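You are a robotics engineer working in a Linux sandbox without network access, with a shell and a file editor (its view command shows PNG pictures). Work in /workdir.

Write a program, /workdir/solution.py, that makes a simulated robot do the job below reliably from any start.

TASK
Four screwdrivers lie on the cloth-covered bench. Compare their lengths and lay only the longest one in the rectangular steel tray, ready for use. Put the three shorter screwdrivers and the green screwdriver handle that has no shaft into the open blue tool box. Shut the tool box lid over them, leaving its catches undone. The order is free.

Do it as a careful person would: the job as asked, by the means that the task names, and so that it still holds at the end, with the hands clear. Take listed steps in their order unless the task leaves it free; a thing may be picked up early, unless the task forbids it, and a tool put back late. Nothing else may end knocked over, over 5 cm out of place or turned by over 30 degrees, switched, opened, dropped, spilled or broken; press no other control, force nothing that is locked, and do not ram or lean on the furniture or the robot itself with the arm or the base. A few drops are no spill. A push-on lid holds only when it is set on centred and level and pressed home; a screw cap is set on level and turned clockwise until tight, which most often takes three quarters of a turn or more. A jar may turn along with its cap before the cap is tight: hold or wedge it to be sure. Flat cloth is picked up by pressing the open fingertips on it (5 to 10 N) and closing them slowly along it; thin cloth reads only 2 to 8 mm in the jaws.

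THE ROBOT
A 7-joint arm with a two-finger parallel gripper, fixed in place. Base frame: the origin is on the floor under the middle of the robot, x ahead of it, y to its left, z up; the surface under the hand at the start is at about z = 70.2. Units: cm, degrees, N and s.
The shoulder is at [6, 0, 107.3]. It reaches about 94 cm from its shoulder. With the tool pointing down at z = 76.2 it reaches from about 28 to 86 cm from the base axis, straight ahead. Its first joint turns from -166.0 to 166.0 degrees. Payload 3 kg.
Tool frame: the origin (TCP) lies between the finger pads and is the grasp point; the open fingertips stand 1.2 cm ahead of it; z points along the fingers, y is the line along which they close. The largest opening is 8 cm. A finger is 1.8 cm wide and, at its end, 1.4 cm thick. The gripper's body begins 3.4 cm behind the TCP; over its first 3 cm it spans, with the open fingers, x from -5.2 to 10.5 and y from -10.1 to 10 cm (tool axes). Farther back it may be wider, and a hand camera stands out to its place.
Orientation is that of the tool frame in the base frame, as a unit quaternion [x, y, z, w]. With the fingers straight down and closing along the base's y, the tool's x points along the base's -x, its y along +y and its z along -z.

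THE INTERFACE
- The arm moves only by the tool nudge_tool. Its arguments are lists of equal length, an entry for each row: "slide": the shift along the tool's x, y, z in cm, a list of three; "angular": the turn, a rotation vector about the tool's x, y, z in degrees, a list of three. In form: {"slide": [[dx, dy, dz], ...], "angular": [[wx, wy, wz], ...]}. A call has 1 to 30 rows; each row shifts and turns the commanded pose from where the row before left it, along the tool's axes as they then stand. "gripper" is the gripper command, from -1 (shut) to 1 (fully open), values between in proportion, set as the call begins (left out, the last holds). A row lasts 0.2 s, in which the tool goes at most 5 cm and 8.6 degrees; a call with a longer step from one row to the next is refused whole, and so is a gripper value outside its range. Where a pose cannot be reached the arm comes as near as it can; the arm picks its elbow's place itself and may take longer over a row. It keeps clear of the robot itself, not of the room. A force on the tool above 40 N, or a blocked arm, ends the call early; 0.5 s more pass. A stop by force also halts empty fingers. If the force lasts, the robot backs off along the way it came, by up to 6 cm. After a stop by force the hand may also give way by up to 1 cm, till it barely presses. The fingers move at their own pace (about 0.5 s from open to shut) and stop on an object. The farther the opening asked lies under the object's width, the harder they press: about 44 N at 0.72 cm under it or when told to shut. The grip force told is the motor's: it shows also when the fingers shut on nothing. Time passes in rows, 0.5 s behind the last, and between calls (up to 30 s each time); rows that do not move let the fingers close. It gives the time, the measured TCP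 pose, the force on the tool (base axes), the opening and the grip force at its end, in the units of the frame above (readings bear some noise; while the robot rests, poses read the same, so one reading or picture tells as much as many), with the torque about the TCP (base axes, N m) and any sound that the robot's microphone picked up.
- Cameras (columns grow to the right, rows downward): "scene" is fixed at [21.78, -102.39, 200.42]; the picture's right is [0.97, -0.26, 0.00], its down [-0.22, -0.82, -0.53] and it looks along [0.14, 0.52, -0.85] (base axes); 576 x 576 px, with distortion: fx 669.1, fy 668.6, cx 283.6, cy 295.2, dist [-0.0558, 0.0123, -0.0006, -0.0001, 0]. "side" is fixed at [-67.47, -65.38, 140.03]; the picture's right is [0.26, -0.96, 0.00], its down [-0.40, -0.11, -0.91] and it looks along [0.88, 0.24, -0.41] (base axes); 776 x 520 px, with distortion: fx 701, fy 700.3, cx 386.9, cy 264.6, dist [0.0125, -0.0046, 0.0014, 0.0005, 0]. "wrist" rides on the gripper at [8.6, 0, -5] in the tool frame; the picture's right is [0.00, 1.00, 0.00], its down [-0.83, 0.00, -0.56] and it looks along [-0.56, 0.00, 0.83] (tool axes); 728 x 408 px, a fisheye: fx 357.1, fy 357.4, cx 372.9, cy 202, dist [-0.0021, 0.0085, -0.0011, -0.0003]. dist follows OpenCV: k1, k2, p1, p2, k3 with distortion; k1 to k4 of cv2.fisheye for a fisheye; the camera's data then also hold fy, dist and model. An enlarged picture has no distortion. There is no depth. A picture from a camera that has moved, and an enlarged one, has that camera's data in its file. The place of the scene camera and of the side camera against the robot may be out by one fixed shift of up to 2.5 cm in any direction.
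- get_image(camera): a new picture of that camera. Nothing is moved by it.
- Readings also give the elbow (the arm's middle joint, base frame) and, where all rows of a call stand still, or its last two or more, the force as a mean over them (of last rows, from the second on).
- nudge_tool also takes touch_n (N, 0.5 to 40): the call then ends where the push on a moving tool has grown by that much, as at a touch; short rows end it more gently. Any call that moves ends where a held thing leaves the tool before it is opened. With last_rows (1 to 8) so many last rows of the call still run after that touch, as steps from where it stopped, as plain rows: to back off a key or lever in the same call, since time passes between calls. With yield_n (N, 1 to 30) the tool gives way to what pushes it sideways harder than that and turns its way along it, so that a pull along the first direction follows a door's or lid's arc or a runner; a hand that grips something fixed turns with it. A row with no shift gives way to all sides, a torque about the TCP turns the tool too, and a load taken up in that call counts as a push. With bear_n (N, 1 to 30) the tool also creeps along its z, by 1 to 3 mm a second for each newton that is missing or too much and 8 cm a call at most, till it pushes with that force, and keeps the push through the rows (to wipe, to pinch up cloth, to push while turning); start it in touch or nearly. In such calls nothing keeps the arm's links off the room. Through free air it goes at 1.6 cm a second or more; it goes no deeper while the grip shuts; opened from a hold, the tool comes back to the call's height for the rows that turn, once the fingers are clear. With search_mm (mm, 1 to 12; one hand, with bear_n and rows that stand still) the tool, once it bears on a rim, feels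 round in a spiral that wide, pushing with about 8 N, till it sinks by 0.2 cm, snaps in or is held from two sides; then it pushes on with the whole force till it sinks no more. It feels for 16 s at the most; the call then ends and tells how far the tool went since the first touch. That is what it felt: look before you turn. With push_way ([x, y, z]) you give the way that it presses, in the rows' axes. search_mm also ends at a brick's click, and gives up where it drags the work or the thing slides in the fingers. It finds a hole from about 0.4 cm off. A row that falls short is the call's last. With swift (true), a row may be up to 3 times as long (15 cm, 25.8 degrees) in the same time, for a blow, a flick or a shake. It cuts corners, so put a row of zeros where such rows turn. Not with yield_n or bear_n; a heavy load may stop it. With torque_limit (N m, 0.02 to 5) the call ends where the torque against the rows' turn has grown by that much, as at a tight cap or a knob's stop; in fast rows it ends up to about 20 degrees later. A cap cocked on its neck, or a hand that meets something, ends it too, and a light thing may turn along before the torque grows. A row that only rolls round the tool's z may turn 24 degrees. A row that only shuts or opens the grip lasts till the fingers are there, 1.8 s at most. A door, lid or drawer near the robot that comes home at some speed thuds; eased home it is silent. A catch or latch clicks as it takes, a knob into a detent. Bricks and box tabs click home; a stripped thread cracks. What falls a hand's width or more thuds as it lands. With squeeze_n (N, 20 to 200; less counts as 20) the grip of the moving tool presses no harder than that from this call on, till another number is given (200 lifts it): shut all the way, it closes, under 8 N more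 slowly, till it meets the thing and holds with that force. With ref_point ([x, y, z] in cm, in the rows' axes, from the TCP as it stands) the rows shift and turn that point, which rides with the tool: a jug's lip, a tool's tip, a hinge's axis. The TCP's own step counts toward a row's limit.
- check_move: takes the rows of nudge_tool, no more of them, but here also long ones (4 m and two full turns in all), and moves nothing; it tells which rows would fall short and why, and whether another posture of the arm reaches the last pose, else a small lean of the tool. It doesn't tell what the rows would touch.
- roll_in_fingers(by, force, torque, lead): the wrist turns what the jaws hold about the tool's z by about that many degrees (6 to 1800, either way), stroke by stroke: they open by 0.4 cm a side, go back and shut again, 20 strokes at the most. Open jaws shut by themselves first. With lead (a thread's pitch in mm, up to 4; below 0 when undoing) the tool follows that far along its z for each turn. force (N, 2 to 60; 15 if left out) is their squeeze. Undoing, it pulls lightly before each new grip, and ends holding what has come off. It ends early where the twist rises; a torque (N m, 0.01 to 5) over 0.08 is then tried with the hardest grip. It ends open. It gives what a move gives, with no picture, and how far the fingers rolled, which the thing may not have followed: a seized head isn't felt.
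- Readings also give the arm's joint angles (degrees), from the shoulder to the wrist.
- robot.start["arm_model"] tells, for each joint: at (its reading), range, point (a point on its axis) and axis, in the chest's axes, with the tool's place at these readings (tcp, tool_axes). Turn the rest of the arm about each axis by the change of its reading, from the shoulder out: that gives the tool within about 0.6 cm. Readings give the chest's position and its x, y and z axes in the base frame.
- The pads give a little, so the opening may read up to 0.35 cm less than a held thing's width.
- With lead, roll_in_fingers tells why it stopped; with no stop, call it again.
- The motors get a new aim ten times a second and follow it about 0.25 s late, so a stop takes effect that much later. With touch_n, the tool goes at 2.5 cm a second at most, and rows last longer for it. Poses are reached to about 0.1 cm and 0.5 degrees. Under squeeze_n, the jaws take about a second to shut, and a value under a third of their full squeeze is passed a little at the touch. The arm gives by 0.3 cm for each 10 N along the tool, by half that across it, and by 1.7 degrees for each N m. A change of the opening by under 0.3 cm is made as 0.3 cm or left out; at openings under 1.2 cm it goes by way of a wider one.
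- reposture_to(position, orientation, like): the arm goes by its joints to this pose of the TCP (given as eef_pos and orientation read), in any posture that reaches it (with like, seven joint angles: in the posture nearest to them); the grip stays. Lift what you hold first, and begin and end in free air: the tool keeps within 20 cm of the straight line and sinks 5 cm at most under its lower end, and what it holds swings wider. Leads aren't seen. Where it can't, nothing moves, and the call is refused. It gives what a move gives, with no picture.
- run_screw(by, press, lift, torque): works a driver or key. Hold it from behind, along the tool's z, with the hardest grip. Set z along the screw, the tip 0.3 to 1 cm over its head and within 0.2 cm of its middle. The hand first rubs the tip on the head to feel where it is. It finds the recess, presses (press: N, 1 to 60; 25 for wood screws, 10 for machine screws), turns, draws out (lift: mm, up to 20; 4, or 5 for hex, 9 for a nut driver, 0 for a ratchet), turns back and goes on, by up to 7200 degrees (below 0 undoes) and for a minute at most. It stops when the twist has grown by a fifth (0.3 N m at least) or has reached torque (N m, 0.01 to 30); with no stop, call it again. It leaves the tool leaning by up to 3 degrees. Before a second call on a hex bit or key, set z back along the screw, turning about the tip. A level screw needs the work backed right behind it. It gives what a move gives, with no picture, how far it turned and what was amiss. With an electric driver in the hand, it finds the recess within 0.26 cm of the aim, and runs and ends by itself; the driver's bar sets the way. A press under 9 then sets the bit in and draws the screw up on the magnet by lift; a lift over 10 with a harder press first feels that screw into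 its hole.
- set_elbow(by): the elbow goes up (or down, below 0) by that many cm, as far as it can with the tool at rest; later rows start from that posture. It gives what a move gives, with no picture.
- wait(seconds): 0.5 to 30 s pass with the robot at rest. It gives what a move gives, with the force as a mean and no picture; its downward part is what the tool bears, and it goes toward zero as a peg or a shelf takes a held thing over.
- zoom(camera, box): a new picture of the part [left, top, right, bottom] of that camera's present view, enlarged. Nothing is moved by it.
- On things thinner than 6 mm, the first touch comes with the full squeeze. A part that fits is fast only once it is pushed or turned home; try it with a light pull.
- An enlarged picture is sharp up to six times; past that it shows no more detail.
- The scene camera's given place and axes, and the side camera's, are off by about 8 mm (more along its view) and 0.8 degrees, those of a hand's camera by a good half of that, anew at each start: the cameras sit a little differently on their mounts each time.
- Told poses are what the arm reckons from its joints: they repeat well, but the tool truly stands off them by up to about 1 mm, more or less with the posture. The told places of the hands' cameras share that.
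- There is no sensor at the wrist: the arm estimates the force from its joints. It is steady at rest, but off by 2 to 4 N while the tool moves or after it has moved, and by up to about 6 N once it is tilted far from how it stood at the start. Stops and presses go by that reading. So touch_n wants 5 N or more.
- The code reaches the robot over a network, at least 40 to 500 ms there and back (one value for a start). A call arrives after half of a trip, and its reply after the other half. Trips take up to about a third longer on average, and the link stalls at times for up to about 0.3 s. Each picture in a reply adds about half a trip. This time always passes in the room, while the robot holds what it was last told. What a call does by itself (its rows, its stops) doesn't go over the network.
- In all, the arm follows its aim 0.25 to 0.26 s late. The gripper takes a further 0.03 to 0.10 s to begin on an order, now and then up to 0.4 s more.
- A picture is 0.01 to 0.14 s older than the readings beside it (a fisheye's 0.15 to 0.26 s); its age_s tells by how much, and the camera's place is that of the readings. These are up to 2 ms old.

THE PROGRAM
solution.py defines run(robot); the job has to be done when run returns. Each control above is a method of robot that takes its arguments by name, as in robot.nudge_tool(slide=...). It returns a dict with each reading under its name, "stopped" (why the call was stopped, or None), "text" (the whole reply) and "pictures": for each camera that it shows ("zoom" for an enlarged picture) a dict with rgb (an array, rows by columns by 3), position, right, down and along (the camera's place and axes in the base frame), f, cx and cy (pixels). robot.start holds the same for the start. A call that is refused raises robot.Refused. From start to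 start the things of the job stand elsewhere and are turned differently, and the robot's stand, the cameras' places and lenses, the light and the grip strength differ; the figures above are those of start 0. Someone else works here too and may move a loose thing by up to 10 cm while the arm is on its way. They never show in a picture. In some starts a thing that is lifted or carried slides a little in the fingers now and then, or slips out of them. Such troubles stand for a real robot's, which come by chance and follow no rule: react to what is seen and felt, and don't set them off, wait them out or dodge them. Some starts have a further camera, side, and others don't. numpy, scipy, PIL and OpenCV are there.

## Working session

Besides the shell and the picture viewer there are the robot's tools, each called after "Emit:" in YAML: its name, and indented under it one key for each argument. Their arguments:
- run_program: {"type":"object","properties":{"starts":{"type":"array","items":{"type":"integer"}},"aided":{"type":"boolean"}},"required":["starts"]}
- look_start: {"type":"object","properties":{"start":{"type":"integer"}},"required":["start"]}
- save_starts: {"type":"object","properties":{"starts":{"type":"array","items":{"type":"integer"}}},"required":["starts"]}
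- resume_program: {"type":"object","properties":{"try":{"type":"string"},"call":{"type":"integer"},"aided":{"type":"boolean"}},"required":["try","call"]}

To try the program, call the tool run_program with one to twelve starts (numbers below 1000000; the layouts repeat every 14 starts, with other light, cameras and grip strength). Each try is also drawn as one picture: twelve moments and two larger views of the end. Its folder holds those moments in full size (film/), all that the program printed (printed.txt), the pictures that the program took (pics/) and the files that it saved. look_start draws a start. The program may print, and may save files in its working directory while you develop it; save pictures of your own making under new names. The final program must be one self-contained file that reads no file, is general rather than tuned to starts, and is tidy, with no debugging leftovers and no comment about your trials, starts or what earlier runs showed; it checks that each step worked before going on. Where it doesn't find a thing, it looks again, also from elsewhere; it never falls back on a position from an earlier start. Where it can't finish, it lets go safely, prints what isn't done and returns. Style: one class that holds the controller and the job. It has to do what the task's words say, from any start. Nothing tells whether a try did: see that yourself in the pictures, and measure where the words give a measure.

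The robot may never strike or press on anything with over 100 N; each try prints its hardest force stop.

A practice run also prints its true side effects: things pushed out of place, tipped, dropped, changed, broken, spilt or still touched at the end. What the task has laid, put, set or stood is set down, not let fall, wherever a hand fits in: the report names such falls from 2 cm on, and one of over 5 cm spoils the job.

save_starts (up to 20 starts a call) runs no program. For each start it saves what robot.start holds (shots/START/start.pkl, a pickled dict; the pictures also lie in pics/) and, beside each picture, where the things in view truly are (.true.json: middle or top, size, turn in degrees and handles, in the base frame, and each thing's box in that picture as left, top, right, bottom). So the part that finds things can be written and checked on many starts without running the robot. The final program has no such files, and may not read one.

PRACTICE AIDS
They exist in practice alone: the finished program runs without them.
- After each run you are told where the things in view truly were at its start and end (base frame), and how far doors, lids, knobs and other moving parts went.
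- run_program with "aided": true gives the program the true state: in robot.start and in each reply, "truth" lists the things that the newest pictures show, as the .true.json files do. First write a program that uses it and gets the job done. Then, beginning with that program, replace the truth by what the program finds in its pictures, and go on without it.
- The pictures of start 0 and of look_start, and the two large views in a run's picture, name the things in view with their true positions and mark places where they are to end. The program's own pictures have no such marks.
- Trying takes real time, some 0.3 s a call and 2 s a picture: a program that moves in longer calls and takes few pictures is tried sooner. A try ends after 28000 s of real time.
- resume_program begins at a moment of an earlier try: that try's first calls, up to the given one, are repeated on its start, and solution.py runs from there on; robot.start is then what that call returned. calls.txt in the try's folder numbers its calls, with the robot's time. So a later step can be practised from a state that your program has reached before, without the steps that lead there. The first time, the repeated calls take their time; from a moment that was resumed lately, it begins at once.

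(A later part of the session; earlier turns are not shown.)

```bash
cd /workdir && cat dev/parts/3_see.py dev/parts/4_find.py
```

```text
    # ---- Pictures ----

    def photo(self):
        """A picture from the hand camera at rest, with the fingers' place in it."""
        self.state = self.robot.wait(seconds=.5)
        picture = self.robot.get_image(camera='wrist')['pictures']['wrist']
        axes = np.array([picture['right'], picture['down'], picture['along']]).T
        fingers = balls_in(self.tcp, self.axes, self.gripping(self.state['gripper_width'], self.held))
        return SimpleNamespace(rgb=picture['rgb'], place=np.array(picture['position']),
                               axes=Rotation.from_matrix(axes).as_matrix(), fingers=fingers)

    def camera(self, view):
        """The camera's true place and axes, with the error of its mount taken out."""
        error = Rotation.from_rotvec(self.mount[3:], degrees=True).as_matrix()
        return view.place + view.axes @ self.mount[:3], view.axes @ error

    def sample(self, view, points):
        """The colours that a view shows at a grid of points, with the cloth made grey, and which
        of the points it shows: those in the fisheye's circle that the hand leaves free."""
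        place, axes = self.camera(view)
        lens, k = self.lens, self.lens['dist']
        rays = unit(((points - place) @ axes).astype(np.float32))
        off_axis = np.hypot(rays[..., :1], rays[..., 1:2]) + 1e-9
        angle = np.arctan2(off_axis, rays[..., 2:])
        bent = angle * np.polyval([k[3], k[2], k[1], k[0], 1], angle ** 2)
        where = rays[..., :2] * bent / off_axis * [lens['f'], lens['fy']] + [lens['cx'], lens['cy']]
        rgb = cv2.remap(view.rgb, where.astype(np.float32), None, cv2.INTER_LINEAR)
        seen = ((where > 1) & (where < np.array(view.rgb.shape[1::-1]) - 2)).all(-1)
        seen &= (rays[..., 2] > .48) & (rays[..., 1] < .65 * rays[..., 2])
        for ball, radius in zip((view.fingers[:, :3] - place) @ axes, view.fingers[:, 3]):
            seen &= rays @ ball < np.sqrt(ball @ ball - (radius + .35) ** 2)
        return rgb * (45 / self.cloth).astype(np.float32), seen

    def blend(self, views, points):
        """The mean of views on a level grid, the steepest counting most. What lies at the
        grid's height stays sharp and all else blurs."""
        total, weight = 0, 0
        for view in views:
            rgb, seen = self.sample(view, points)
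            share = (seen * unit(view.place - points)[..., 2] ** 4)[..., None]
            total, weight = total + share * rgb, weight + share
        seen = weight > 0
        return np.where(seen, total / (weight + 1e-9), 45).astype(np.float32), seen[..., 0]

    @staticmethod
    def grid(centre, reach, spacing):
        count = np.ceil(np.broadcast_to(reach, 2) / spacing).astype(int)
        x, y = np.mgrid[-count[0]:count[0] + 1, -count[1]:count[1] + 1] * spacing
        return np.stack([x, y, 0 * x], -1) + centre

    @staticmethod
    def shows(rgb, colour):
        """How well each pixel has that colour, from 0 to 1."""
        red, green, blue = np.moveaxis(np.log(rgb + 10), -1, 0)
        fit = 1
        for value, (low, high), width in zip((red - green, blue - green, red - np.log(55)),
                                             COLOURS[colour], (.1, .12, .25)):
            fit = fit * step(np.minimum(value - low, high - value), width)
        return fit.astype(np.float32)

    @staticmethod
    def thin_steel(rgb, spacing):
        """How much each pixel belongs to a thin bright line, from 0 to 1."""
        disc = cv2.getStructuringElement(cv2.MORPH_ELLIPSE, (int(1 / spacing) | 1,) * 2)
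        return step(cv2.morphologyEx(np.log(rgb[..., 0] + 10), cv2.MORPH_TOPHAT, disc) - .3, .3)

    # ---- Calibration and the depth map ----

    def calibrate(self, views):
        """Find the error of the camera's mount and the bench's height by making the cloth's
        pattern agree between views, and take the cloth's colour as grey."""
        spacing, half = .2, 12
        for slack in (14, 4):
            points = self.grid(np.array([45, -30, self.bench]), (35, 60), spacing)
            flats, cloth = [], []
            for view in views:
                rgb, seen = self.sample(view, points)
                seen &= unit(view.place - points)[..., 2] > .64
                cloth.append(rgb[seen][::20] * self.cloth / 45)
                room = ndimage.minimum_filter(seen, 2 * (slack + half) + 1, mode='constant')
                flats.append((cv2.GaussianBlur(rgb[..., 1], (0, 0), 1), room.astype(np.uint8)))
            matches = []
            for i, (flat, room) in enumerate(flats):
                corners = cv2.goodFeaturesToTrack(flat, 120, .02, 12, mask=room, blockSize=7)
                for column, row in [] if corners is None else corners[:, 0].astype(int):
                    patch = flat[row - half:row + half + 1, column - half:column + half + 1]
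                    for j in [j for j in range(i + 1, len(views)) if flats[j][1][row, column]]:
                        reach = half + slack
                        shift = self.patch_shift(patch, flats[j][0][row - reach:row + reach + 1,
                                                                    column - reach:column + reach + 1])
                        if shift is not None:
                            spot = points[row, column]
                            matches.append((i, j, *spot, *spot + np.append(shift, 0) * spacing))
            if len(matches) >= 40:
                self.fit_mount(views, np.array(matches))
        cloth = np.concatenate(cloth)
        cloth = cloth[cloth[:, 0] < np.percentile(cloth[:, 0], 60)]
        tint = np.ptp(np.log(cloth + 10), axis=1)
        self.cloth = np.median(cloth[tint < np.percentile(tint, 60)], axis=0)

    @staticmethod
    def patch_shift(patch, around):
        fit = cv2.matchTemplate(around, patch, cv2.TM_CCOEFF_NORMED)
        peak = np.array(np.unravel_index(fit.argmax(), fit.shape))
        if fit.max() < .93 or peak.min() == 0 or peak.max() == len(fit) - 1:
            return None
        before, after = (fit[tuple((peak + sign * np.eye(2, dtype=int)).T)] for sign in (-1, 1))
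        return peak - len(fit) // 2 + .5 * (before - after) / (before + after - 2 * fit.max() - 1e-9)

    def fit_mount(self, views, matches):
        pairs, spots = matches[:, :2].astype(int), matches[:, 2:].reshape(-1, 2, 3)

        def cameras():
            return (np.array(part)[pairs] for part in zip(*map(self.camera, views)))

        place, axes = cameras()
        rays = apply(axes.swapaxes(-1, -2), spots - place)

        def misfit(errors):
            self.mount = errors[:6]
            place, axes = cameras()
            way = apply(axes, rays)
            hits = place + way * (BENCH + errors[6] - place[..., 2:]) / way[..., 2:]
            return np.append((hits[:, 0] - hits[:, 1])[:, :2], errors * [.1, .1, .1, .1, .1, .1, .5])

        errors = np.append(self.mount, self.bench - BENCH)
        for loss in ('soft_l1', 'cauchy'):
            errors = least_squares(misfit, errors, loss=loss, f_scale=.1).x
        self.mount = errors[:6]
        self.bench = BENCH + (errors[6] if abs(errors[6]) > .5 else 0)

    def depth(self, first, second):
        """Depths from two neighbouring views (0 where unknown), and the camera they belong to."""
        (place, axes), (other, other_axes) = self.camera(first), self.camera(second)
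        across = unit(other - place)
        down = unit(np.cross(axes[:, 2] + other_axes[:, 2], across))
        axes = np.array([across, down, np.cross(across, down)]).T
        focal, width, height = 260, 600, 364
        scale = focal * np.linalg.norm(other - place)
        extra = int(np.ceil(scale / 17 / 16)) * 16
        rows, columns = np.mgrid[:height, :extra + width]
        rays = np.stack([columns - extra - width / 2, rows - height / 2, focal + 0 * rows], -1) / focal
        pictures, masks = [], []
        for view, origin in ((first, place), (second, other)):
            rgb, seen = self.sample(view, origin + rays @ axes.T)
            rgb = np.where(seen[..., None], rgb, self.random.uniform(20, 90, rgb.shape))
            pictures.append(np.clip(20 * np.sqrt(cv2.GaussianBlur(rgb, (0, 0), .7)), 0, 255).astype(np.uint8))
            masks.append(ndimage.minimum_filter(seen, 9))
        matcher = cv2.StereoSGBM_create(0, extra, 5, P1=600, P2=4000, disp12MaxDiff=1, preFilterCap=31,
                                        uniquenessRatio=12, speckleWindowSize=120, speckleRange=1,
                                        mode=cv2.STEREO_SGBM_MODE_HH)
        shift = matcher.compute(*pictures) / 16
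        sound = (shift > 4) & masks[0] & masks[1][rows, over(columns - over(shift)).astype(int)]
        depths = np.where(sound, scale / np.maximum(shift, 1), 0)[:, extra:]
        return SimpleNamespace(depths=depths, rays=rays[:, extra:], place=place, axes=axes, focal=focal)

    def map_room(self, pairs):
        """Note the cells of the map in which a surface was seen, and those that were seen through."""
        cells = np.moveaxis(np.indices(MAP_SHAPE), 0, -1) + MAP_CORNER
        hits, misses = np.zeros((2, *MAP_SHAPE), np.int8)
        for pair in pairs:
            eye = self.depth(*pair)
            points = (eye.rays * eye.depths[..., None])[eye.depths > 0] @ eye.axes.T + eye.place
            index = np.rint(points - MAP_CORNER).astype(int)
            count = np.zeros(MAP_SHAPE, np.float32)
            np.add.at(count, tuple(index[((index >= 0) & (index < MAP_SHAPE)).all(1)].T), 1)
            hits += (count > 0) & (27 * ndimage.uniform_filter(count, 3) > 20)
            local = ((cells - eye.place) @ eye.axes).reshape(MAP_SHAPE[0], -1, 3).astype(np.float32)
            where = eye.focal * local[..., :2] / np.maximum(local[..., 2:], 1)
            where += np.array(eye.depths.shape[::-1], np.float32) / 2
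            nearest = ndimage.minimum_filter(eye.depths, 3).astype(np.float32)
            beyond = cv2.remap(nearest, where, None, cv2.INTER_NEAREST) - local[..., 2]
            misses += ((beyond > 2) & (local[..., 2] > 1)).reshape(MAP_SHAPE)
        surface = (hits > 0) & (ndimage.maximum_filter(hits, 3) > misses) & (cells[..., 2] > self.bench + 2.3)
        labels, _ = ndimage.label(surface, np.ones((3, 3, 3)))
        surface &= (np.bincount(labels.ravel(), hits.ravel() - 1) >= 25)[labels]
        self.surface, self.seen_through = surface, misses > 0

    # ---- Finding things ----

    def match(self, views, centre, reach, size, evidence, kernels, yaws):
        """The best (score, place, yaw) of a pattern on a level plane: coarsely, then finely.
        evidence turns a picture into maps, and kernels gives the pattern's weights for each."""
        for spacing in (.25, .08):
            local = self.grid(0, size, spacing)
            points = self.grid(centre, np.add(reach, size), spacing)
            rgb, seen = self.blend(views, points)
            maps = [np.where(seen, layer, np.float32(.3)) for layer in evidence(rgb, spacing)]
            best = (-np.inf,)
            for yaw in yaws:
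                weights = kernels((local @ turn(Z, yaw))[..., :2])
                score = sum(cv2.matchTemplate(layer, kernel.astype(np.float32), cv2.TM_CCORR)
                            for layer, kernel in zip(maps, weights))
                if score.max() > best[0]:
                    peak = np.array(np.unravel_index(score.argmax(), score.shape)) + len(local) // 2
                    best = score.max(), points[tuple(peak)], yaw
            centre, reach, yaws = best[1], .8, best[2] + np.arange(-5., 5.1)
        return best

    def find_tool(self, tool, views, centre, reach):
        """Look for a tool's handle about a point, and take its place if it's there. Returns the
        likeliest spot either way."""
        middle = tool.handle / 2

        def evidence(rgb, spacing):
            return [self.shows(rgb, tool.colour), self.thin_steel(rgb, spacing)][:1 + tool.shaft]

        def kernels(local):
            bands = np.min([block_gap(local - [(a + b) / 2 - middle, 0], [(b - a) / 2, .9 * tool.radius], .5)
                            for a, b in tool.bands], axis=0)
            beyond = step(-block_gap(np.abs(local) - [middle + 1.9, 0], [1.3, .9 * tool.radius]), .25)
            shaft, behind = (contrast(block_gap(local - [side * (middle + 1.9), 0], [1.4, .2]), 1, .8)
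                             for side in (1, -1))
            return contrast(bands, 9, .9) - .6 * beyond / beyond.sum(), .4 * shaft - .15 * behind

        height = self.support(centre) + tool.rise
        score, place, yaw = self.match(views, np.append(centre[:2], height), reach, middle + 4.5,
                                       evidence, kernels, range(0, 360, 6))
        self.dbg = score, place, yaw
        tool.seen = score >= tool.sure
        if tool.seen:
            tool.yaw = yaw if tool.shaft else tool.yaw + (yaw - tool.yaw + 90) % 180 - 90
            tool.butt = place - middle * turn(Z, tool.yaw)[:, 0]
            tool.butt[2] = self.support(place) + tool.rise
        return place

    def measure(self, tool, views):
        """The length from the butt to where the line of bright steel ends."""
        spacing = .1
        local = self.grid(np.array([tool.handle + 10, 0, 0]), (10, 2), spacing)
        steel = self.thin_steel(self.blend(views, local @ turn(Z, tool.yaw).T + tool.butt)[0], spacing)
        along = np.arange(len(steel))
        lines = [ndimage.map_coordinates(steel, [along, steel.shape[1] // 2 + offset + slope * along], order=1)
                 for offset in (-1, 0, 1) for slope in np.linspace(-.03, .03, 13)]
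        return tool.handle + spacing * np.cumsum(np.array(lines) - .45, axis=1).max(0).argmax()

    def find_tray(self, views, centre, reach):
        """Look for the tray's bright rim about a point, and take its place if it's there."""
        tray = self.tray
        score, place, yaw = self.match(
            views, np.append(centre[:2], self.bench + tray.rim), reach, 17,
            lambda rgb, _: [step(np.log((rgb[..., 0] + 10) / 55) - .5, .6)],
            lambda local: [contrast(block_gap(local, tray.outer, 2.3), .7, .9)], range(0, 180, 4))
        self.dbg = score, place, yaw
        if score < .45:
            return False
        tray.place, tray.yaw = place - tray.rim * Z, yaw
        return True

    def lid_frame(self, place, yaw, angle):
        return place + turn(Z, yaw) @ HINGE, turn(Z, yaw) @ turn(-X, angle)

    def blue_outline(self, view, centre):
        """The edge of the largest blue patch, on a plane through the centre that faces the camera."""
        place = self.camera(view)[0]
        ahead = unit(centre - place)
        right = unit(np.cross(ahead, Z))
        axes = np.array([right, np.cross(ahead, right), ahead]).T
        local = self.grid(np.linalg.norm(centre - place) * Z, 30, .15)
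        rgb, seen = self.sample(view, local @ axes.T + place)
        blue = seen & (self.shows(cv2.GaussianBlur(rgb, (0, 0), .8), 'blue') > .5)
        patches = cv2.findContours(blue.astype(np.uint8), cv2.RETR_EXTERNAL, cv2.CHAIN_APPROX_NONE)[0]
        edge = max(patches, key=cv2.contourArea, default=None)
        if edge is None or cv2.contourArea(edge) < 5000:
            return None
        columns, rows = edge[::5, 0].T
        points = local[rows, columns][ndimage.minimum_filter(seen, 7, mode='constant')[rows, columns]]
        return (place, axes, points) if len(points) > 40 else None

    def fit_box(self, views, centre, guesses):
        """Fit the box's (x, y, yaw, lid angle) to the blue lid's outline. None if it doesn't fit."""
        outlines = [outline for view in views if (outline := self.blue_outline(view, centre))]
        corners = np.array([(*(side * (LID_HALF - inset - cut) - [0, 9]), height)
                            for height, inset in LID_LAYERS for cut in ([0, .6], [.6, 0])
                            for side in np.array([[1, 1], [1, -1], [-1, 1], [-1, -1]])])

        def misfit(pose):
            hinge, lid_axes = self.lid_frame(np.append(pose[:2], self.bench), *pose[2:])
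            gaps = []
            for place, axes, points in outlines:
                shadow = (corners @ lid_axes.T + hinge - place) @ axes
                shadow = shadow[:, :2] * points[0, 2] / np.maximum(shadow[:, 2:], 1)
                hull = shadow[cv2.convexHull(shadow.astype(np.float32), returnPoints=False)[:, 0]]
                normals = unit(np.roll(hull, -1, 0) - hull)[:, ::-1] * [1, -1]
                gaps.append((points[:, :2] @ normals.T - (hull * normals).sum(1)).max(1))
            return np.concatenate(gaps)

        if not outlines:
            return None
        fits = [least_squares(misfit, guess, loss='soft_l1', f_scale=.5, max_nfev=30) for guess in guesses]
        fits = [least_squares(misfit, fit.x, loss='cauchy', f_scale=.2, max_nfev=30) for fit in fits]
        fits = [fit for fit in fits if -10 < fit.x[3] < 115]
        self.dbg = sorted([(round(f.cost, 1), f.x.round(1).tolist(), round(np.median(np.abs(f.fun)), 2)) for f in fits]), len(outlines)
        best = min(fits, key=lambda fit: fit.cost * (1.5 - self.rim_support(fit.x)), default=None)
        return best.x if best and np.median(np.abs(best.fun)) < .4 else None

    def rim_support(self, pose):
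        """How much of the box's front rim at this pose the depth map bears out, from 0 to 1."""
        rim = np.linspace([-17, -8.8, BOX['rim'] - 1], [17, -8.8, BOX['rim'] - 1], 30)
        cells = rim @ turn(Z, pose[2]).T + [*pose[:2], self.bench] - MAP_CORNER
        return np.mean(ndimage.map_coordinates(self.surface.astype(np.float32), cells.T, order=1) > 0)

    def find_box(self, views, centre, reach):
        """Look for the open box about a point, and take its place if it's there."""
        points = self.grid(np.append(centre[:2], self.bench + 18), reach, 1)
        blue = ndimage.gaussian_filter(self.shows(self.blend(views, points)[0], 'blue'), 8, mode='constant')
        centre = points[np.unravel_index(blue.argmax(), blue.shape)]
        pose = self.fit_box(views, centre, [(*(centre - 12 * turn(Z, yaw)[:, 1])[:2], yaw, 98)
                                            for yaw in range(0, 360, 30)])
        if pose is not None:
            self.box.place, self.box.yaw, self.box.lid = np.append(pose[:2], self.bench), *pose[2:]
        return pose is not None

    def support(self, point):
        """The height of what a tool at this point lies on."""
        for holder in (self.tray, self.box):
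            if holder.place is not None and self.margin(holder, point) > 0:
                return self.bench + holder.floor
        return self.bench

    @staticmethod
    def margin(holder, points):
        """How far inside the rim of the tray or the box points lie."""
        return -block_gap(((points - holder.place) @ turn(Z, holder.yaw))[..., :2], holder.outer)
```

```bash
cd /workdir && cat dev/parts/5_plan.py
```

```text
    # ---- The arm and what is in its way ----

    def forward(self, joints):
        """The TCP, the tool's axes, and a point and the direction of each joint's axis."""
        axes, shift = np.broadcast_to(np.eye(3), (*joints.shape[:-1], 3, 3)), 0
        points, lines = [], []
        for point, line, angle in zip(self.joint_points, self.joint_axes, np.moveaxis(joints - self.rest, -1, 0)):
            points.append(axes @ point + shift)
            lines.append(axes @ line)
            axes = axes @ turn(line, angle)
            shift = points[-1] - axes @ point
        return axes @ self.rest_tcp + shift, axes @ self.rest_axes, np.stack(points, -2), np.stack(lines, -2)

    def inverse(self, tcp, axes, swivel):
        """Joint angles for tool poses with the third joint at swivel, and the cost of missing
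        the pose or of nearing a joint's limit."""
        bearing = np.degrees(np.arctan2(tcp[..., 1] - self.shoulder[1], tcp[..., 0] - self.shoulder[0]))
        spin = (bearing - np.degrees(np.arctan2(-axes[..., 0, 1], axes[..., 1, 1])) + 225) % 360 - 225
        joints = np.stack(np.broadcast_arrays(bearing - .6 * swivel, 30., swivel, 90., 0., 55., spin), -1)
        low, high = np.maximum(self.low + 2, [-180] * 3 + [30] + [-360] * 3), self.high - 2
        free = [0, 1, 3, 4, 5, 6]
        for _ in range(9):
            at, facing, points, lines = self.forward(joints)
            error = np.concatenate([tcp - at, 10 * np.cross(facing, axes, axis=-2).sum(-1)], -1)
            slopes = np.concatenate([np.cross(lines, at[..., None, :] - points), 20 * lines], -1)[..., free, :]
            change = np.linalg.solve(slopes @ slopes.swapaxes(-1, -2) + np.eye(6), slopes @ error[..., None])[..., 0]
            joints[..., free] += np.degrees(change) / np.maximum(np.abs(change).max(-1, keepdims=True) / .45, 1)
            joints = np.clip(joints, low, high)
        at, facing = self.forward(joints)[:2]
        miss = np.linalg.norm(tcp - at, axis=-1) + 14 * np.linalg.norm(facing - axes, axis=(-1, -2))
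        tight = over(10 - np.minimum(joints - low, high - joints)) ** 2
        return joints, 150 * over(miss, .03) + .04 * tight.sum(-1) + (swivel / 40) ** 2

    @staticmethod
    def gripping(opening, grip=None):
        """Balls for the fingers and for what they hold, in the tool frame."""
        finger = FINGER + np.multiply.outer(opening, [[0, .5, 0, 0]])
        parts = [finger, finger * [1, -1, 1, 1]] + ([grip.load] if grip else [])
        shape = np.broadcast_shapes(*(part.shape[:-2] for part in parts))
        return np.concatenate([np.broadcast_to(part, shape + part.shape[-2:]) for part in parts], -2)

    @staticmethod
    def tool_balls(tool):
        """Balls for a tool, with x along it from the butt."""
        handle = np.linspace(tool.radius, tool.handle - tool.radius, 5)
        shaft = np.linspace(tool.handle + 1, max(tool.length, tool.handle + 4.3) - .3, 5 * tool.shaft)
        return np.array([(x, 0, 0, tool.radius) for x in handle] + [(x, 0, 0, .35) for x in shaft])

    def body(self, joints, tip):
        """Balls for the forearm, the hand and then the given ones at its tip, in the base frame."""
        tcp, axes, points, lines = self.forward(joints)
        forearm = balls_in(points[..., 4, :], np.stack([-lines[..., 4, :], lines[..., 5, :], 0 * tcp], -1),
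                           np.insert(FOREARM, 2, 0, axis=1))
        return np.concatenate([forearm, balls_in(tcp, axes, HAND), balls_in(tcp, axes, tip)], -2)

    def gaps(self, balls):
        """How far balls are from all that stands on or about the bench."""
        cells = np.moveaxis(balls[..., :3] - MAP_CORNER, -1, 0)
        return ndimage.map_coordinates(self.field, cells, order=1, mode='nearest') - balls[..., 3]

    def crowding(self, balls, room=1.):
        """The cost of an arm, as body gives it, coming close to things; more room may be asked."""
        gaps = self.gaps(balls)
        arm = len(FOREARM) + len(HAND)
        gaps[..., :arm] = np.minimum(gaps, balls[..., 2] - balls[..., 3] - self.bench)[..., :arm]
        wanted = np.full(gaps.shape[-1], 1.7)
        wanted[:len(FOREARM)], wanted[arm:arm + 2 * len(FINGER)] = 2.8, .9
        lack = over(room * wanted - gaps) ** 2
        return .4 * lack.sum(-1) + 3 * lack.max(-1) + 100 * over(-gaps.min(-1))

    def lid_blocks(self, angle):
        """The lid's shell and its carrying handle, as (centre, axes, half sizes, rounding)."""
        hinge, axes = self.lid_frame(self.box.place, self.box.yaw, angle)
        return [(hinge + axes @ [0, -9, 1.2], axes, [*LID_HALF, 1.2], .3),
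                (hinge + axes @ [0, -9, 3.2], axes, [*LID_HALF - .3, 2], 1.5),
                (hinge + axes @ [0, -9, 7.3], axes, [7, 1, 2.1], .8)]

    def blocks(self, tools, lid=True):
        """The tray's and the box's walls, the catches, the lid and these tools as blocks."""
        blocks = self.lid_blocks(self.box.lid) if lid else []
        for holder in (self.tray, self.box):
            axes = turn(Z, holder.yaw)
            for across in np.array([[1, 0], [-1, 0], [0, 1], [0, -1]]):
                centre = np.append(across * (holder.outer - .2), holder.rim / 2)
                half = np.append(np.where(across, .2, holder.outer), holder.rim / 2)
                blocks.append((holder.place + axes @ centre, axes, half, 0))
        axes = turn(Z, self.box.yaw)
        blocks += [(self.box.place + axes @ [x, -11.5, 6.6], axes, [2.2, 2.8, .9], 0) for x in (-10, 10)]
        for tool in [tool for tool in tools if tool.butt is not None]:
            axes, length = turn(Z, tool.yaw), self.tool_balls(tool)[-1, 0] + .3
            blocks += [(tool.butt + axes[:, 0] * span / 2, axes, [span / 2, radius, radius], radius)
                       for span, radius in ((tool.handle, tool.radius), (length, .35))]
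        return blocks

    @staticmethod
    def with_blocks(field, blocks):
        """A map of distances with these blocks drawn in."""
        field = field.copy()
        for centre, axes, half, rounding in blocks:
            reach = np.abs(axes) @ half + 11
            first, last = (np.clip(centre - MAP_CORNER + sign * reach, 0, MAP_SHAPE).astype(int) for sign in (-1, 1))
            window = tuple(map(slice, first, last))
            cells = np.moveaxis(np.mgrid[window], 0, -1) + MAP_CORNER
            field[window] = np.minimum(field[window], block_gap((cells - centre) @ axes, half, rounding))
        return field

    def map_clutter(self):
        """Distances to all but the things of the job. A surface is solid down to the bench, or a
        slab if there was a view under it. The wall and its ledge stand right behind the box."""
        known = self.with_blocks(np.full(MAP_SHAPE, 20, np.float32), self.blocks(self.tools))
        cells = np.moveaxis(np.indices(MAP_SHAPE), 0, -1) + MAP_CORNER
        inside = (self.margin(self.box, cells) > 0) | (self.margin(self.tray, cells) > 1.5) & (cells[..., 2] < self.bench + 8)
        surface = self.surface & (known > 2) & ~inside
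        labels, _ = ndimage.label(surface, np.ones((3, 3, 3)))
        surface &= (np.bincount(labels.ravel()) >= 15)[labels]
        under = np.maximum.accumulate(surface[..., ::-1], axis=2)[..., ::-1]
        slab = ndimage.maximum_filter1d(surface, 5, origin=-2)
        overhang = np.maximum.accumulate(self.seen_through, axis=2) | (cells[..., 2] < self.bench + 4)
        solid = surface | (slab | under & ~overhang) & ~self.seen_through & (known > 2)
        wall = max(centre[0] + np.abs(axes[0]) @ half for centre, axes, half, _ in self.blocks([]))
        self.clutter = self.with_blocks(ndimage.distance_transform_edt(~solid).astype(np.float32) - .6, [
            (np.array([wall + 10, 0, 100]), np.eye(3), [10, 150, 60], 0),
            (np.array([wall + 10, 0, 150]), np.eye(3), [21, 150, 31], 0),
            (self.shoulder - [2, 0, 15], np.eye(3), [12, 11, 30], 8)])

    def update_field(self, without=None, lid=True):
        self.field = self.with_blocks(self.clutter, self.blocks([t for t in self.tools if t is not without], lid))

    # ---- Planning ----

    def optimise(self, cost, rounds, size=120, **bounds):
        """Differential evolution. cost takes arrays of trial values by name and gives their
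        costs and the plans that they stand for; the best plan is returned."""
        low, high = np.array(list(bounds.values()), float).T

        def rate(trials):
            return cost(SimpleNamespace(**dict(zip(bounds, np.moveaxis(low + trials * (high - low), -1, 0)))))

        pool = self.random.random((12 * size, len(bounds)))
        costs = rate(pool)[0]
        keep = np.argsort(costs)[:size]
        pool, costs = pool[keep], costs[keep]
        for _ in range(rounds):
            leaders = pool[np.argsort(costs)[self.random.integers(size // 5, size=size)]]
            first, second = pool[self.random.integers(size, size=(2, size))]
            stride = self.random.uniform(.3, .9, (size, 1))
            trials = np.clip(pool + stride * (leaders - pool + first - second), 0, 1)
            trials = np.where(self.random.random(pool.shape) < .8, trials, pool)
            rates = rate(trials)[0]
            pool[rates < costs], costs = trials[rates < costs], np.minimum(rates, costs)
        best, plan = rate(pool[costs.argmin()])
        return SimpleNamespace(cost=float(best), **plan)

    def make_grip(self, tool, flip, along, depth, pitch):
        """A grip across the handle, so far from the butt and so deep along the fingers, with the
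        camera toward the tip or (flip) the butt. It holds the hand's pose in the tool's frame."""
        axes = aim(180 * flip, pitch)
        tcp = along[..., None] * X - depth[..., None] * axes[..., 2]
        back = axes.swapaxes(-1, -2)
        load = balls_in(-apply(back, tcp), back, self.tool_balls(tool))
        near = np.linalg.norm(load[..., None, :3] - HAND[:, :3], axis=-1) - load[..., 3:] - HAND[:, 3]
        cost = 30 * over(.5 - near.min((-1, -2))) + 8 * over(depth, .45) ** 2 + (pitch / 35) ** 2
        return SimpleNamespace(tool=tool, flip=flip, along=along, tcp=tcp, axes=axes, load=load, cost=cost)

    def stance(self, grip, butt, axes, swivel, floor, opening):
        """The arm with its hand on a tool that lies so, and the cost of that and of the last
        stretch of the way there."""
        tcp, hand = butt + apply(axes, grip.tcp), axes @ grip.axes
        joints, cost = self.inverse(tcp, hand, swivel)
        dip = np.abs(hand[..., 2, :])
        lowest = tcp[..., 2] - dip @ [.9, 1.4, 1.2] - dip[..., 1] * opening / 2
        cost = cost + 100 * over(floor + .15 - lowest) + 30 * over(floor + .45 - lowest) ** 2
        near = tcp + 3 * axes[..., 2]
        return SimpleNamespace(tcp=tcp, axes=hand, near=near, joints=joints, swivel=swivel, butt=butt,
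                               tool_axes=axes, opening=opening, cost=cost)

    def rate_pick(self, grip, roll, skew, swivel):
        """The stance for a pick, rolled about the handle and skew to it; the fingers square it up."""
        tool, slant = grip.tool, np.radians(np.abs(skew))
        axes = turn(Z, tool.yaw + skew) @ turn(X, roll)
        butt = tool.butt + grip.along[..., None] * (turn(Z, tool.yaw)[:, 0] - axes[..., 0])
        opening = np.minimum(2 * tool.radius / np.cos(slant) + 1.8 * np.tan(slant) + 1.6, 7.9)
        pick = self.stance(grip, butt, axes, swivel, tool.butt[2] - tool.rise, opening)
        balls = self.body(pick.joints, self.gripping(opening, grip))
        pick.cost += self.crowding(balls) + (roll / 12) ** 2 + np.abs(skew) * tool.length / 50 + (skew / 15) ** 2
        balls[..., :3] += (pick.near - pick.tcp)[..., None, :]
        pick.cost += .5 * self.crowding(balls)
        pick.choice = roll, skew, swivel
        return pick

    def rate_put(self, grip, trial, slot):
        tool, holder = grip.tool, grip.tool.home
        outline = self.tool_balls(tool)
        ends = np.array([0, outline[-1, 0] + outline[-1, 3]])
        axes = turn(Z, trial.yaw + 180 * grip.flip) @ turn(Y, trial.slope) @ turn(X, trial.roll)
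        fall = trial.drop + ends[1] / 2 * np.abs(axes[..., 2, 0])
        spot = np.stack([trial.x, trial.y, holder.floor + tool.rise + fall], -1)
        butt = holder.place + spot @ turn(Z, holder.yaw).T - ends[1] / 2 * axes[..., 0]
        put = self.stance(grip, butt, axes, trial.swivel, self.bench + holder.floor, 2 * tool.radius + .8)
        tips = (butt[..., None, :] + ends[:, None] * axes[..., None, :, 0] - holder.place) @ turn(Z, holder.yaw)
        spare = holder.inner - np.abs(tips[..., :2])
        put.cost += 100 * over(.3 - spare.min((-1, -2))) + .7 * (over(2.6 - spare) ** 2).sum((-1, -2))
        put.cost += 5 * fall + 4 * over(fall, 1.5) + 100 * over(fall, 4.2) + (trial.roll / 12) ** 2
        put.cost += .25 * (trial.x - slot) ** 2
        balls = self.body(put.joints, self.gripping(put.opening, grip))
        put.cost += self.crowding(balls)
        for height in range(0, int(holder.rim), 4):
            lift = put.near - put.tcp + height * Z
            put.cost += .3 * self.crowding(balls + np.insert(lift, 3, 0, axis=-1)[..., None, :])
        put.fall = fall
        return put

    def plan_transfer(self, tool, slot, grip=None):
        """The grip, the pick and the set-down of a tool; only the set-down if the grip is given."""
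        def cost(trial):
            plan = dict(grip=grip or self.make_grip(tool, flip, trial.along, trial.depth, trial.pitch))
            plan['put'] = self.rate_put(plan['grip'], trial, slot)
            if not grip:
                plan['pick'] = self.rate_pick(plan['grip'], trial.pick_roll, trial.skew, trial.pick_swivel)
            return sum(part.cost for part in plan.values()), plan

        bounds = dict(x=(-10, 10), y=(-3, 3), slope=(-30, 30), roll=(-25, 25), drop=(0, 4), swivel=(-70, 70))
        if not grip:
            bounds.update(along=tool.grip, depth=(-.2, .9), pitch=(-20, 45), pick_roll=(-25, 25),
                          skew=(-35, 35), pick_swivel=(-70, 70))
        plans = []
        for yaw in (-90, 90):
            for flip in (grip.flip,) if grip else (0, 1):
                plans.append(self.optimise(cost, 70, yaw=(yaw, yaw + 180), **bounds))
        self.dbg = [round(plan.cost, 1) for plan in plans]
        return min(plans, key=lambda plan: plan.cost)

    def plan_hover(self, grip, stance):
        """A pose over a stance with a free way down, from which the camera sees the handle."""
        ends = stance.butt + np.outer([-1.5, grip.tool.handle + 2.5], stance.tool_axes[:, 0])

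        def cost(trial):
            offset = np.stack([trial.x, trial.y, trial.z], -1)
            way = stance.near + offset[..., None, :] * np.linspace(.25, 1, 4)[:, None]
            joints, strain = self.inverse(way, stance.axes, stance.swivel)
            balls = self.body(joints, self.gripping(stance.opening, grip))
            rays = (ends - way[..., -1:, :]) @ stance.axes - CAMERA
            off_axis = np.degrees(np.arctan2(-rays[..., 0], rays[..., 2])) - CAMERA_PITCH
            hidden = over(np.abs(off_axis + 2), 24) ** 2 + over(60 * np.abs(unit(rays)[..., 1]), 25) ** 2
            total = (strain + self.crowding(balls)).mean(-1) + .1 * self.crowding(balls[..., -1, :, :], 2)
            total += .05 * hidden.sum(-1) + .03 * ((offset - 9 * Z) ** 2).sum(-1)
            return total, dict(tcp=way[..., -1, :], joints=joints[..., -1, :])

        return self.optimise(cost, 15, 30, x=(-14, 14), y=(-14, 14), z=(2, 16))

    def plan_look(self, point, distance, bearing):
        """Joint angles for a clear view down on a point, from about that bearing."""
        def cost(trial):
            lean = turn(Z, trial.bearing) @ turn(Y, trial.lean)
            axes = lean @ aim(trial.spin, CAMERA_PITCH + 5)
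            sight = point + np.linspace(8, distance, 12)[:, None] * lean[..., None, :, 2]
            joints, strain = self.inverse(sight[..., -1, :] - axes @ CAMERA, axes, trial.swivel)
            total = strain + self.crowding(self.body(joints, self.tip()), 2)
            total += 5 * over(2 - self.gaps(np.insert(sight, 3, 0, axis=-1))).sum(-1)
            total += .003 * np.abs(joints - self.state['joint angles']).sum(-1)
            return total + 20 * np.linalg.norm(lean[..., 2] - wanted, axis=-1) ** 2, dict(joints=joints)

        wanted = (turn(Z, bearing) @ turn(Y, 12))[:, 2]
        return self.optimise(cost, 25, 50, bearing=(0, 360), lean=(0, 50), spin=(0, 360), swivel=(-40, 40)).joints

    def plan_lid(self):
        """How to pinch one of the lid's keepers by its ends and lead it down. The keeper swivels
        between the fingers, so the hand's pitch is free along the arc."""
        def arc(trial, count):
            share = np.linspace(0, 1, count)
            angles = self.box.lid + np.multiply.outer(trial.end - self.box.lid, share)
            pitch = np.stack([trial.first, trial.middle, trial.last], -1) @ [
                (1 - share) ** 2, 2 * share * (1 - share), share ** 2]
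            hinge, lid = self.lid_frame(self.box.place, self.box.yaw, angles)
            axes = aim(self.box.yaw + facing, pitch)
            return hinge + lid @ (KEEPER * [side, 1, 1]) - .7 * axes[..., 2], axes, angles, lid

        def cost(trial):
            tcp, axes, angles, lid = arc(trial, 7)
            folded = over((axes[..., 2] * -lid[..., 1]).sum(-1) + .15)
            order = [0, *range(7), 6]
            tcp, axes, angles = tcp[..., order, :], axes[..., order, :, :], angles[..., order]
            tcp[..., [0, -1], :] -= 5 * axes[..., 2][..., [0, -1], :]
            joints, strain = self.inverse(tcp, axes, trial.swivel[..., None])
            balls = self.body(joints, self.gripping(KEEPER_WIDTH + 2))
            arm = balls[..., :len(FOREARM) + len(HAND), :]
            to_lid = np.min([block_gap((arm[..., :3] - centre[..., None, :]) @ turned, half, rounding)
                             for centre, turned, half, rounding in self.lid_blocks(angles)], 0) - arm[..., 3]
            each = strain + self.crowding(balls, 1.3) + 8 * over(1.5 - to_lid.min(-1)) ** 2
            total = each.mean(-1) + each.max(-1) + 200 * folded.max(-1) + trial.end
            total += .01 * np.ptp(joints, axis=-2).sum(-1) + ((trial.first - trial.last) / 60) ** 2
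            whole = arc(trial, 30) if trial.end.ndim == 0 else [None] * 3
            return total, dict(start=joints[..., 0, :], tcp=whole[0], axes=whole[1], end=trial.end)

        plans = []
        for side in (-1, 1):
            for facing in (-90, 90):
                plans.append(self.optimise(cost, 35, 40, first=(-40, 80), middle=(-40, 80), last=(-40, 80),
                                           end=(0, 50), swivel=(-50, 50)))
        self.dbg = [round(plan.cost, 1) for plan in plans]
        return min(plans, key=lambda plan: plan.cost)

    def plan_way(self, goal):
        """Joint angles to pass through on the way to a goal: straight there, or by way of poses
        that are raised and drawn in over either end. A load is kept low."""
        ends = np.array([self.state['joint angles'], goal])
        tcp, axes = self.forward(ends)[:2]
        shifts = np.array([(up, back) for up in (0, 4, 8, 13, 19, 26, 34) for back in (0, 9, 20)])
        inward = unit((self.shoulder - tcp) * [1, 1, 0])
        spots = tcp[:, None] + shifts[:, :1] * Z + shifts[:, 1:] * inward[:, None]
        stops = self.inverse(spots, axes[:, None], ends[:, 2:3])[0]
        stops[:, 0] = ends

        def rate(first, second):
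            joints = np.linspace(*np.broadcast_arrays(first, second), 20, axis=-2)
            balls = self.body(joints, self.tip())
            height = (balls[..., 2] - balls[..., 3]).min(-1) - self.bench
            each = self.crowding(balls, 2) + over(6 - height) ** 2 + over(joints[..., 3], 162)
            length = np.linalg.norm(np.diff(balls[..., -1, :3], axis=-2), axis=-1).sum(-1)
            total = each.max(-1) + each.mean(-1) + length * (.03 + .003 * bool(self.held) * height.mean(-1))
            return total, self.gaps(balls).min(-1)

        legs = rate(ends[0], stops[0]), rate(stops[0][:, None], stops[1]), rate(stops[1], ends[1])
        total = legs[0][0][:, None] + legs[1][0] + legs[2][0]
        i, j = np.unravel_index(total.argmin(), total.shape)
        gaps = np.concatenate([legs[0][1][i], legs[1][1][i, j], legs[2][1][j]])
        self.dbg = shifts[i], shifts[j], total.min(), gaps.min()
        if gaps.min() < min(gaps[0] - .3, 0):
            raise RuntimeError('there is no free way')
        return [ends[0], stops[0, i], stops[1, j], ends[1]]
```

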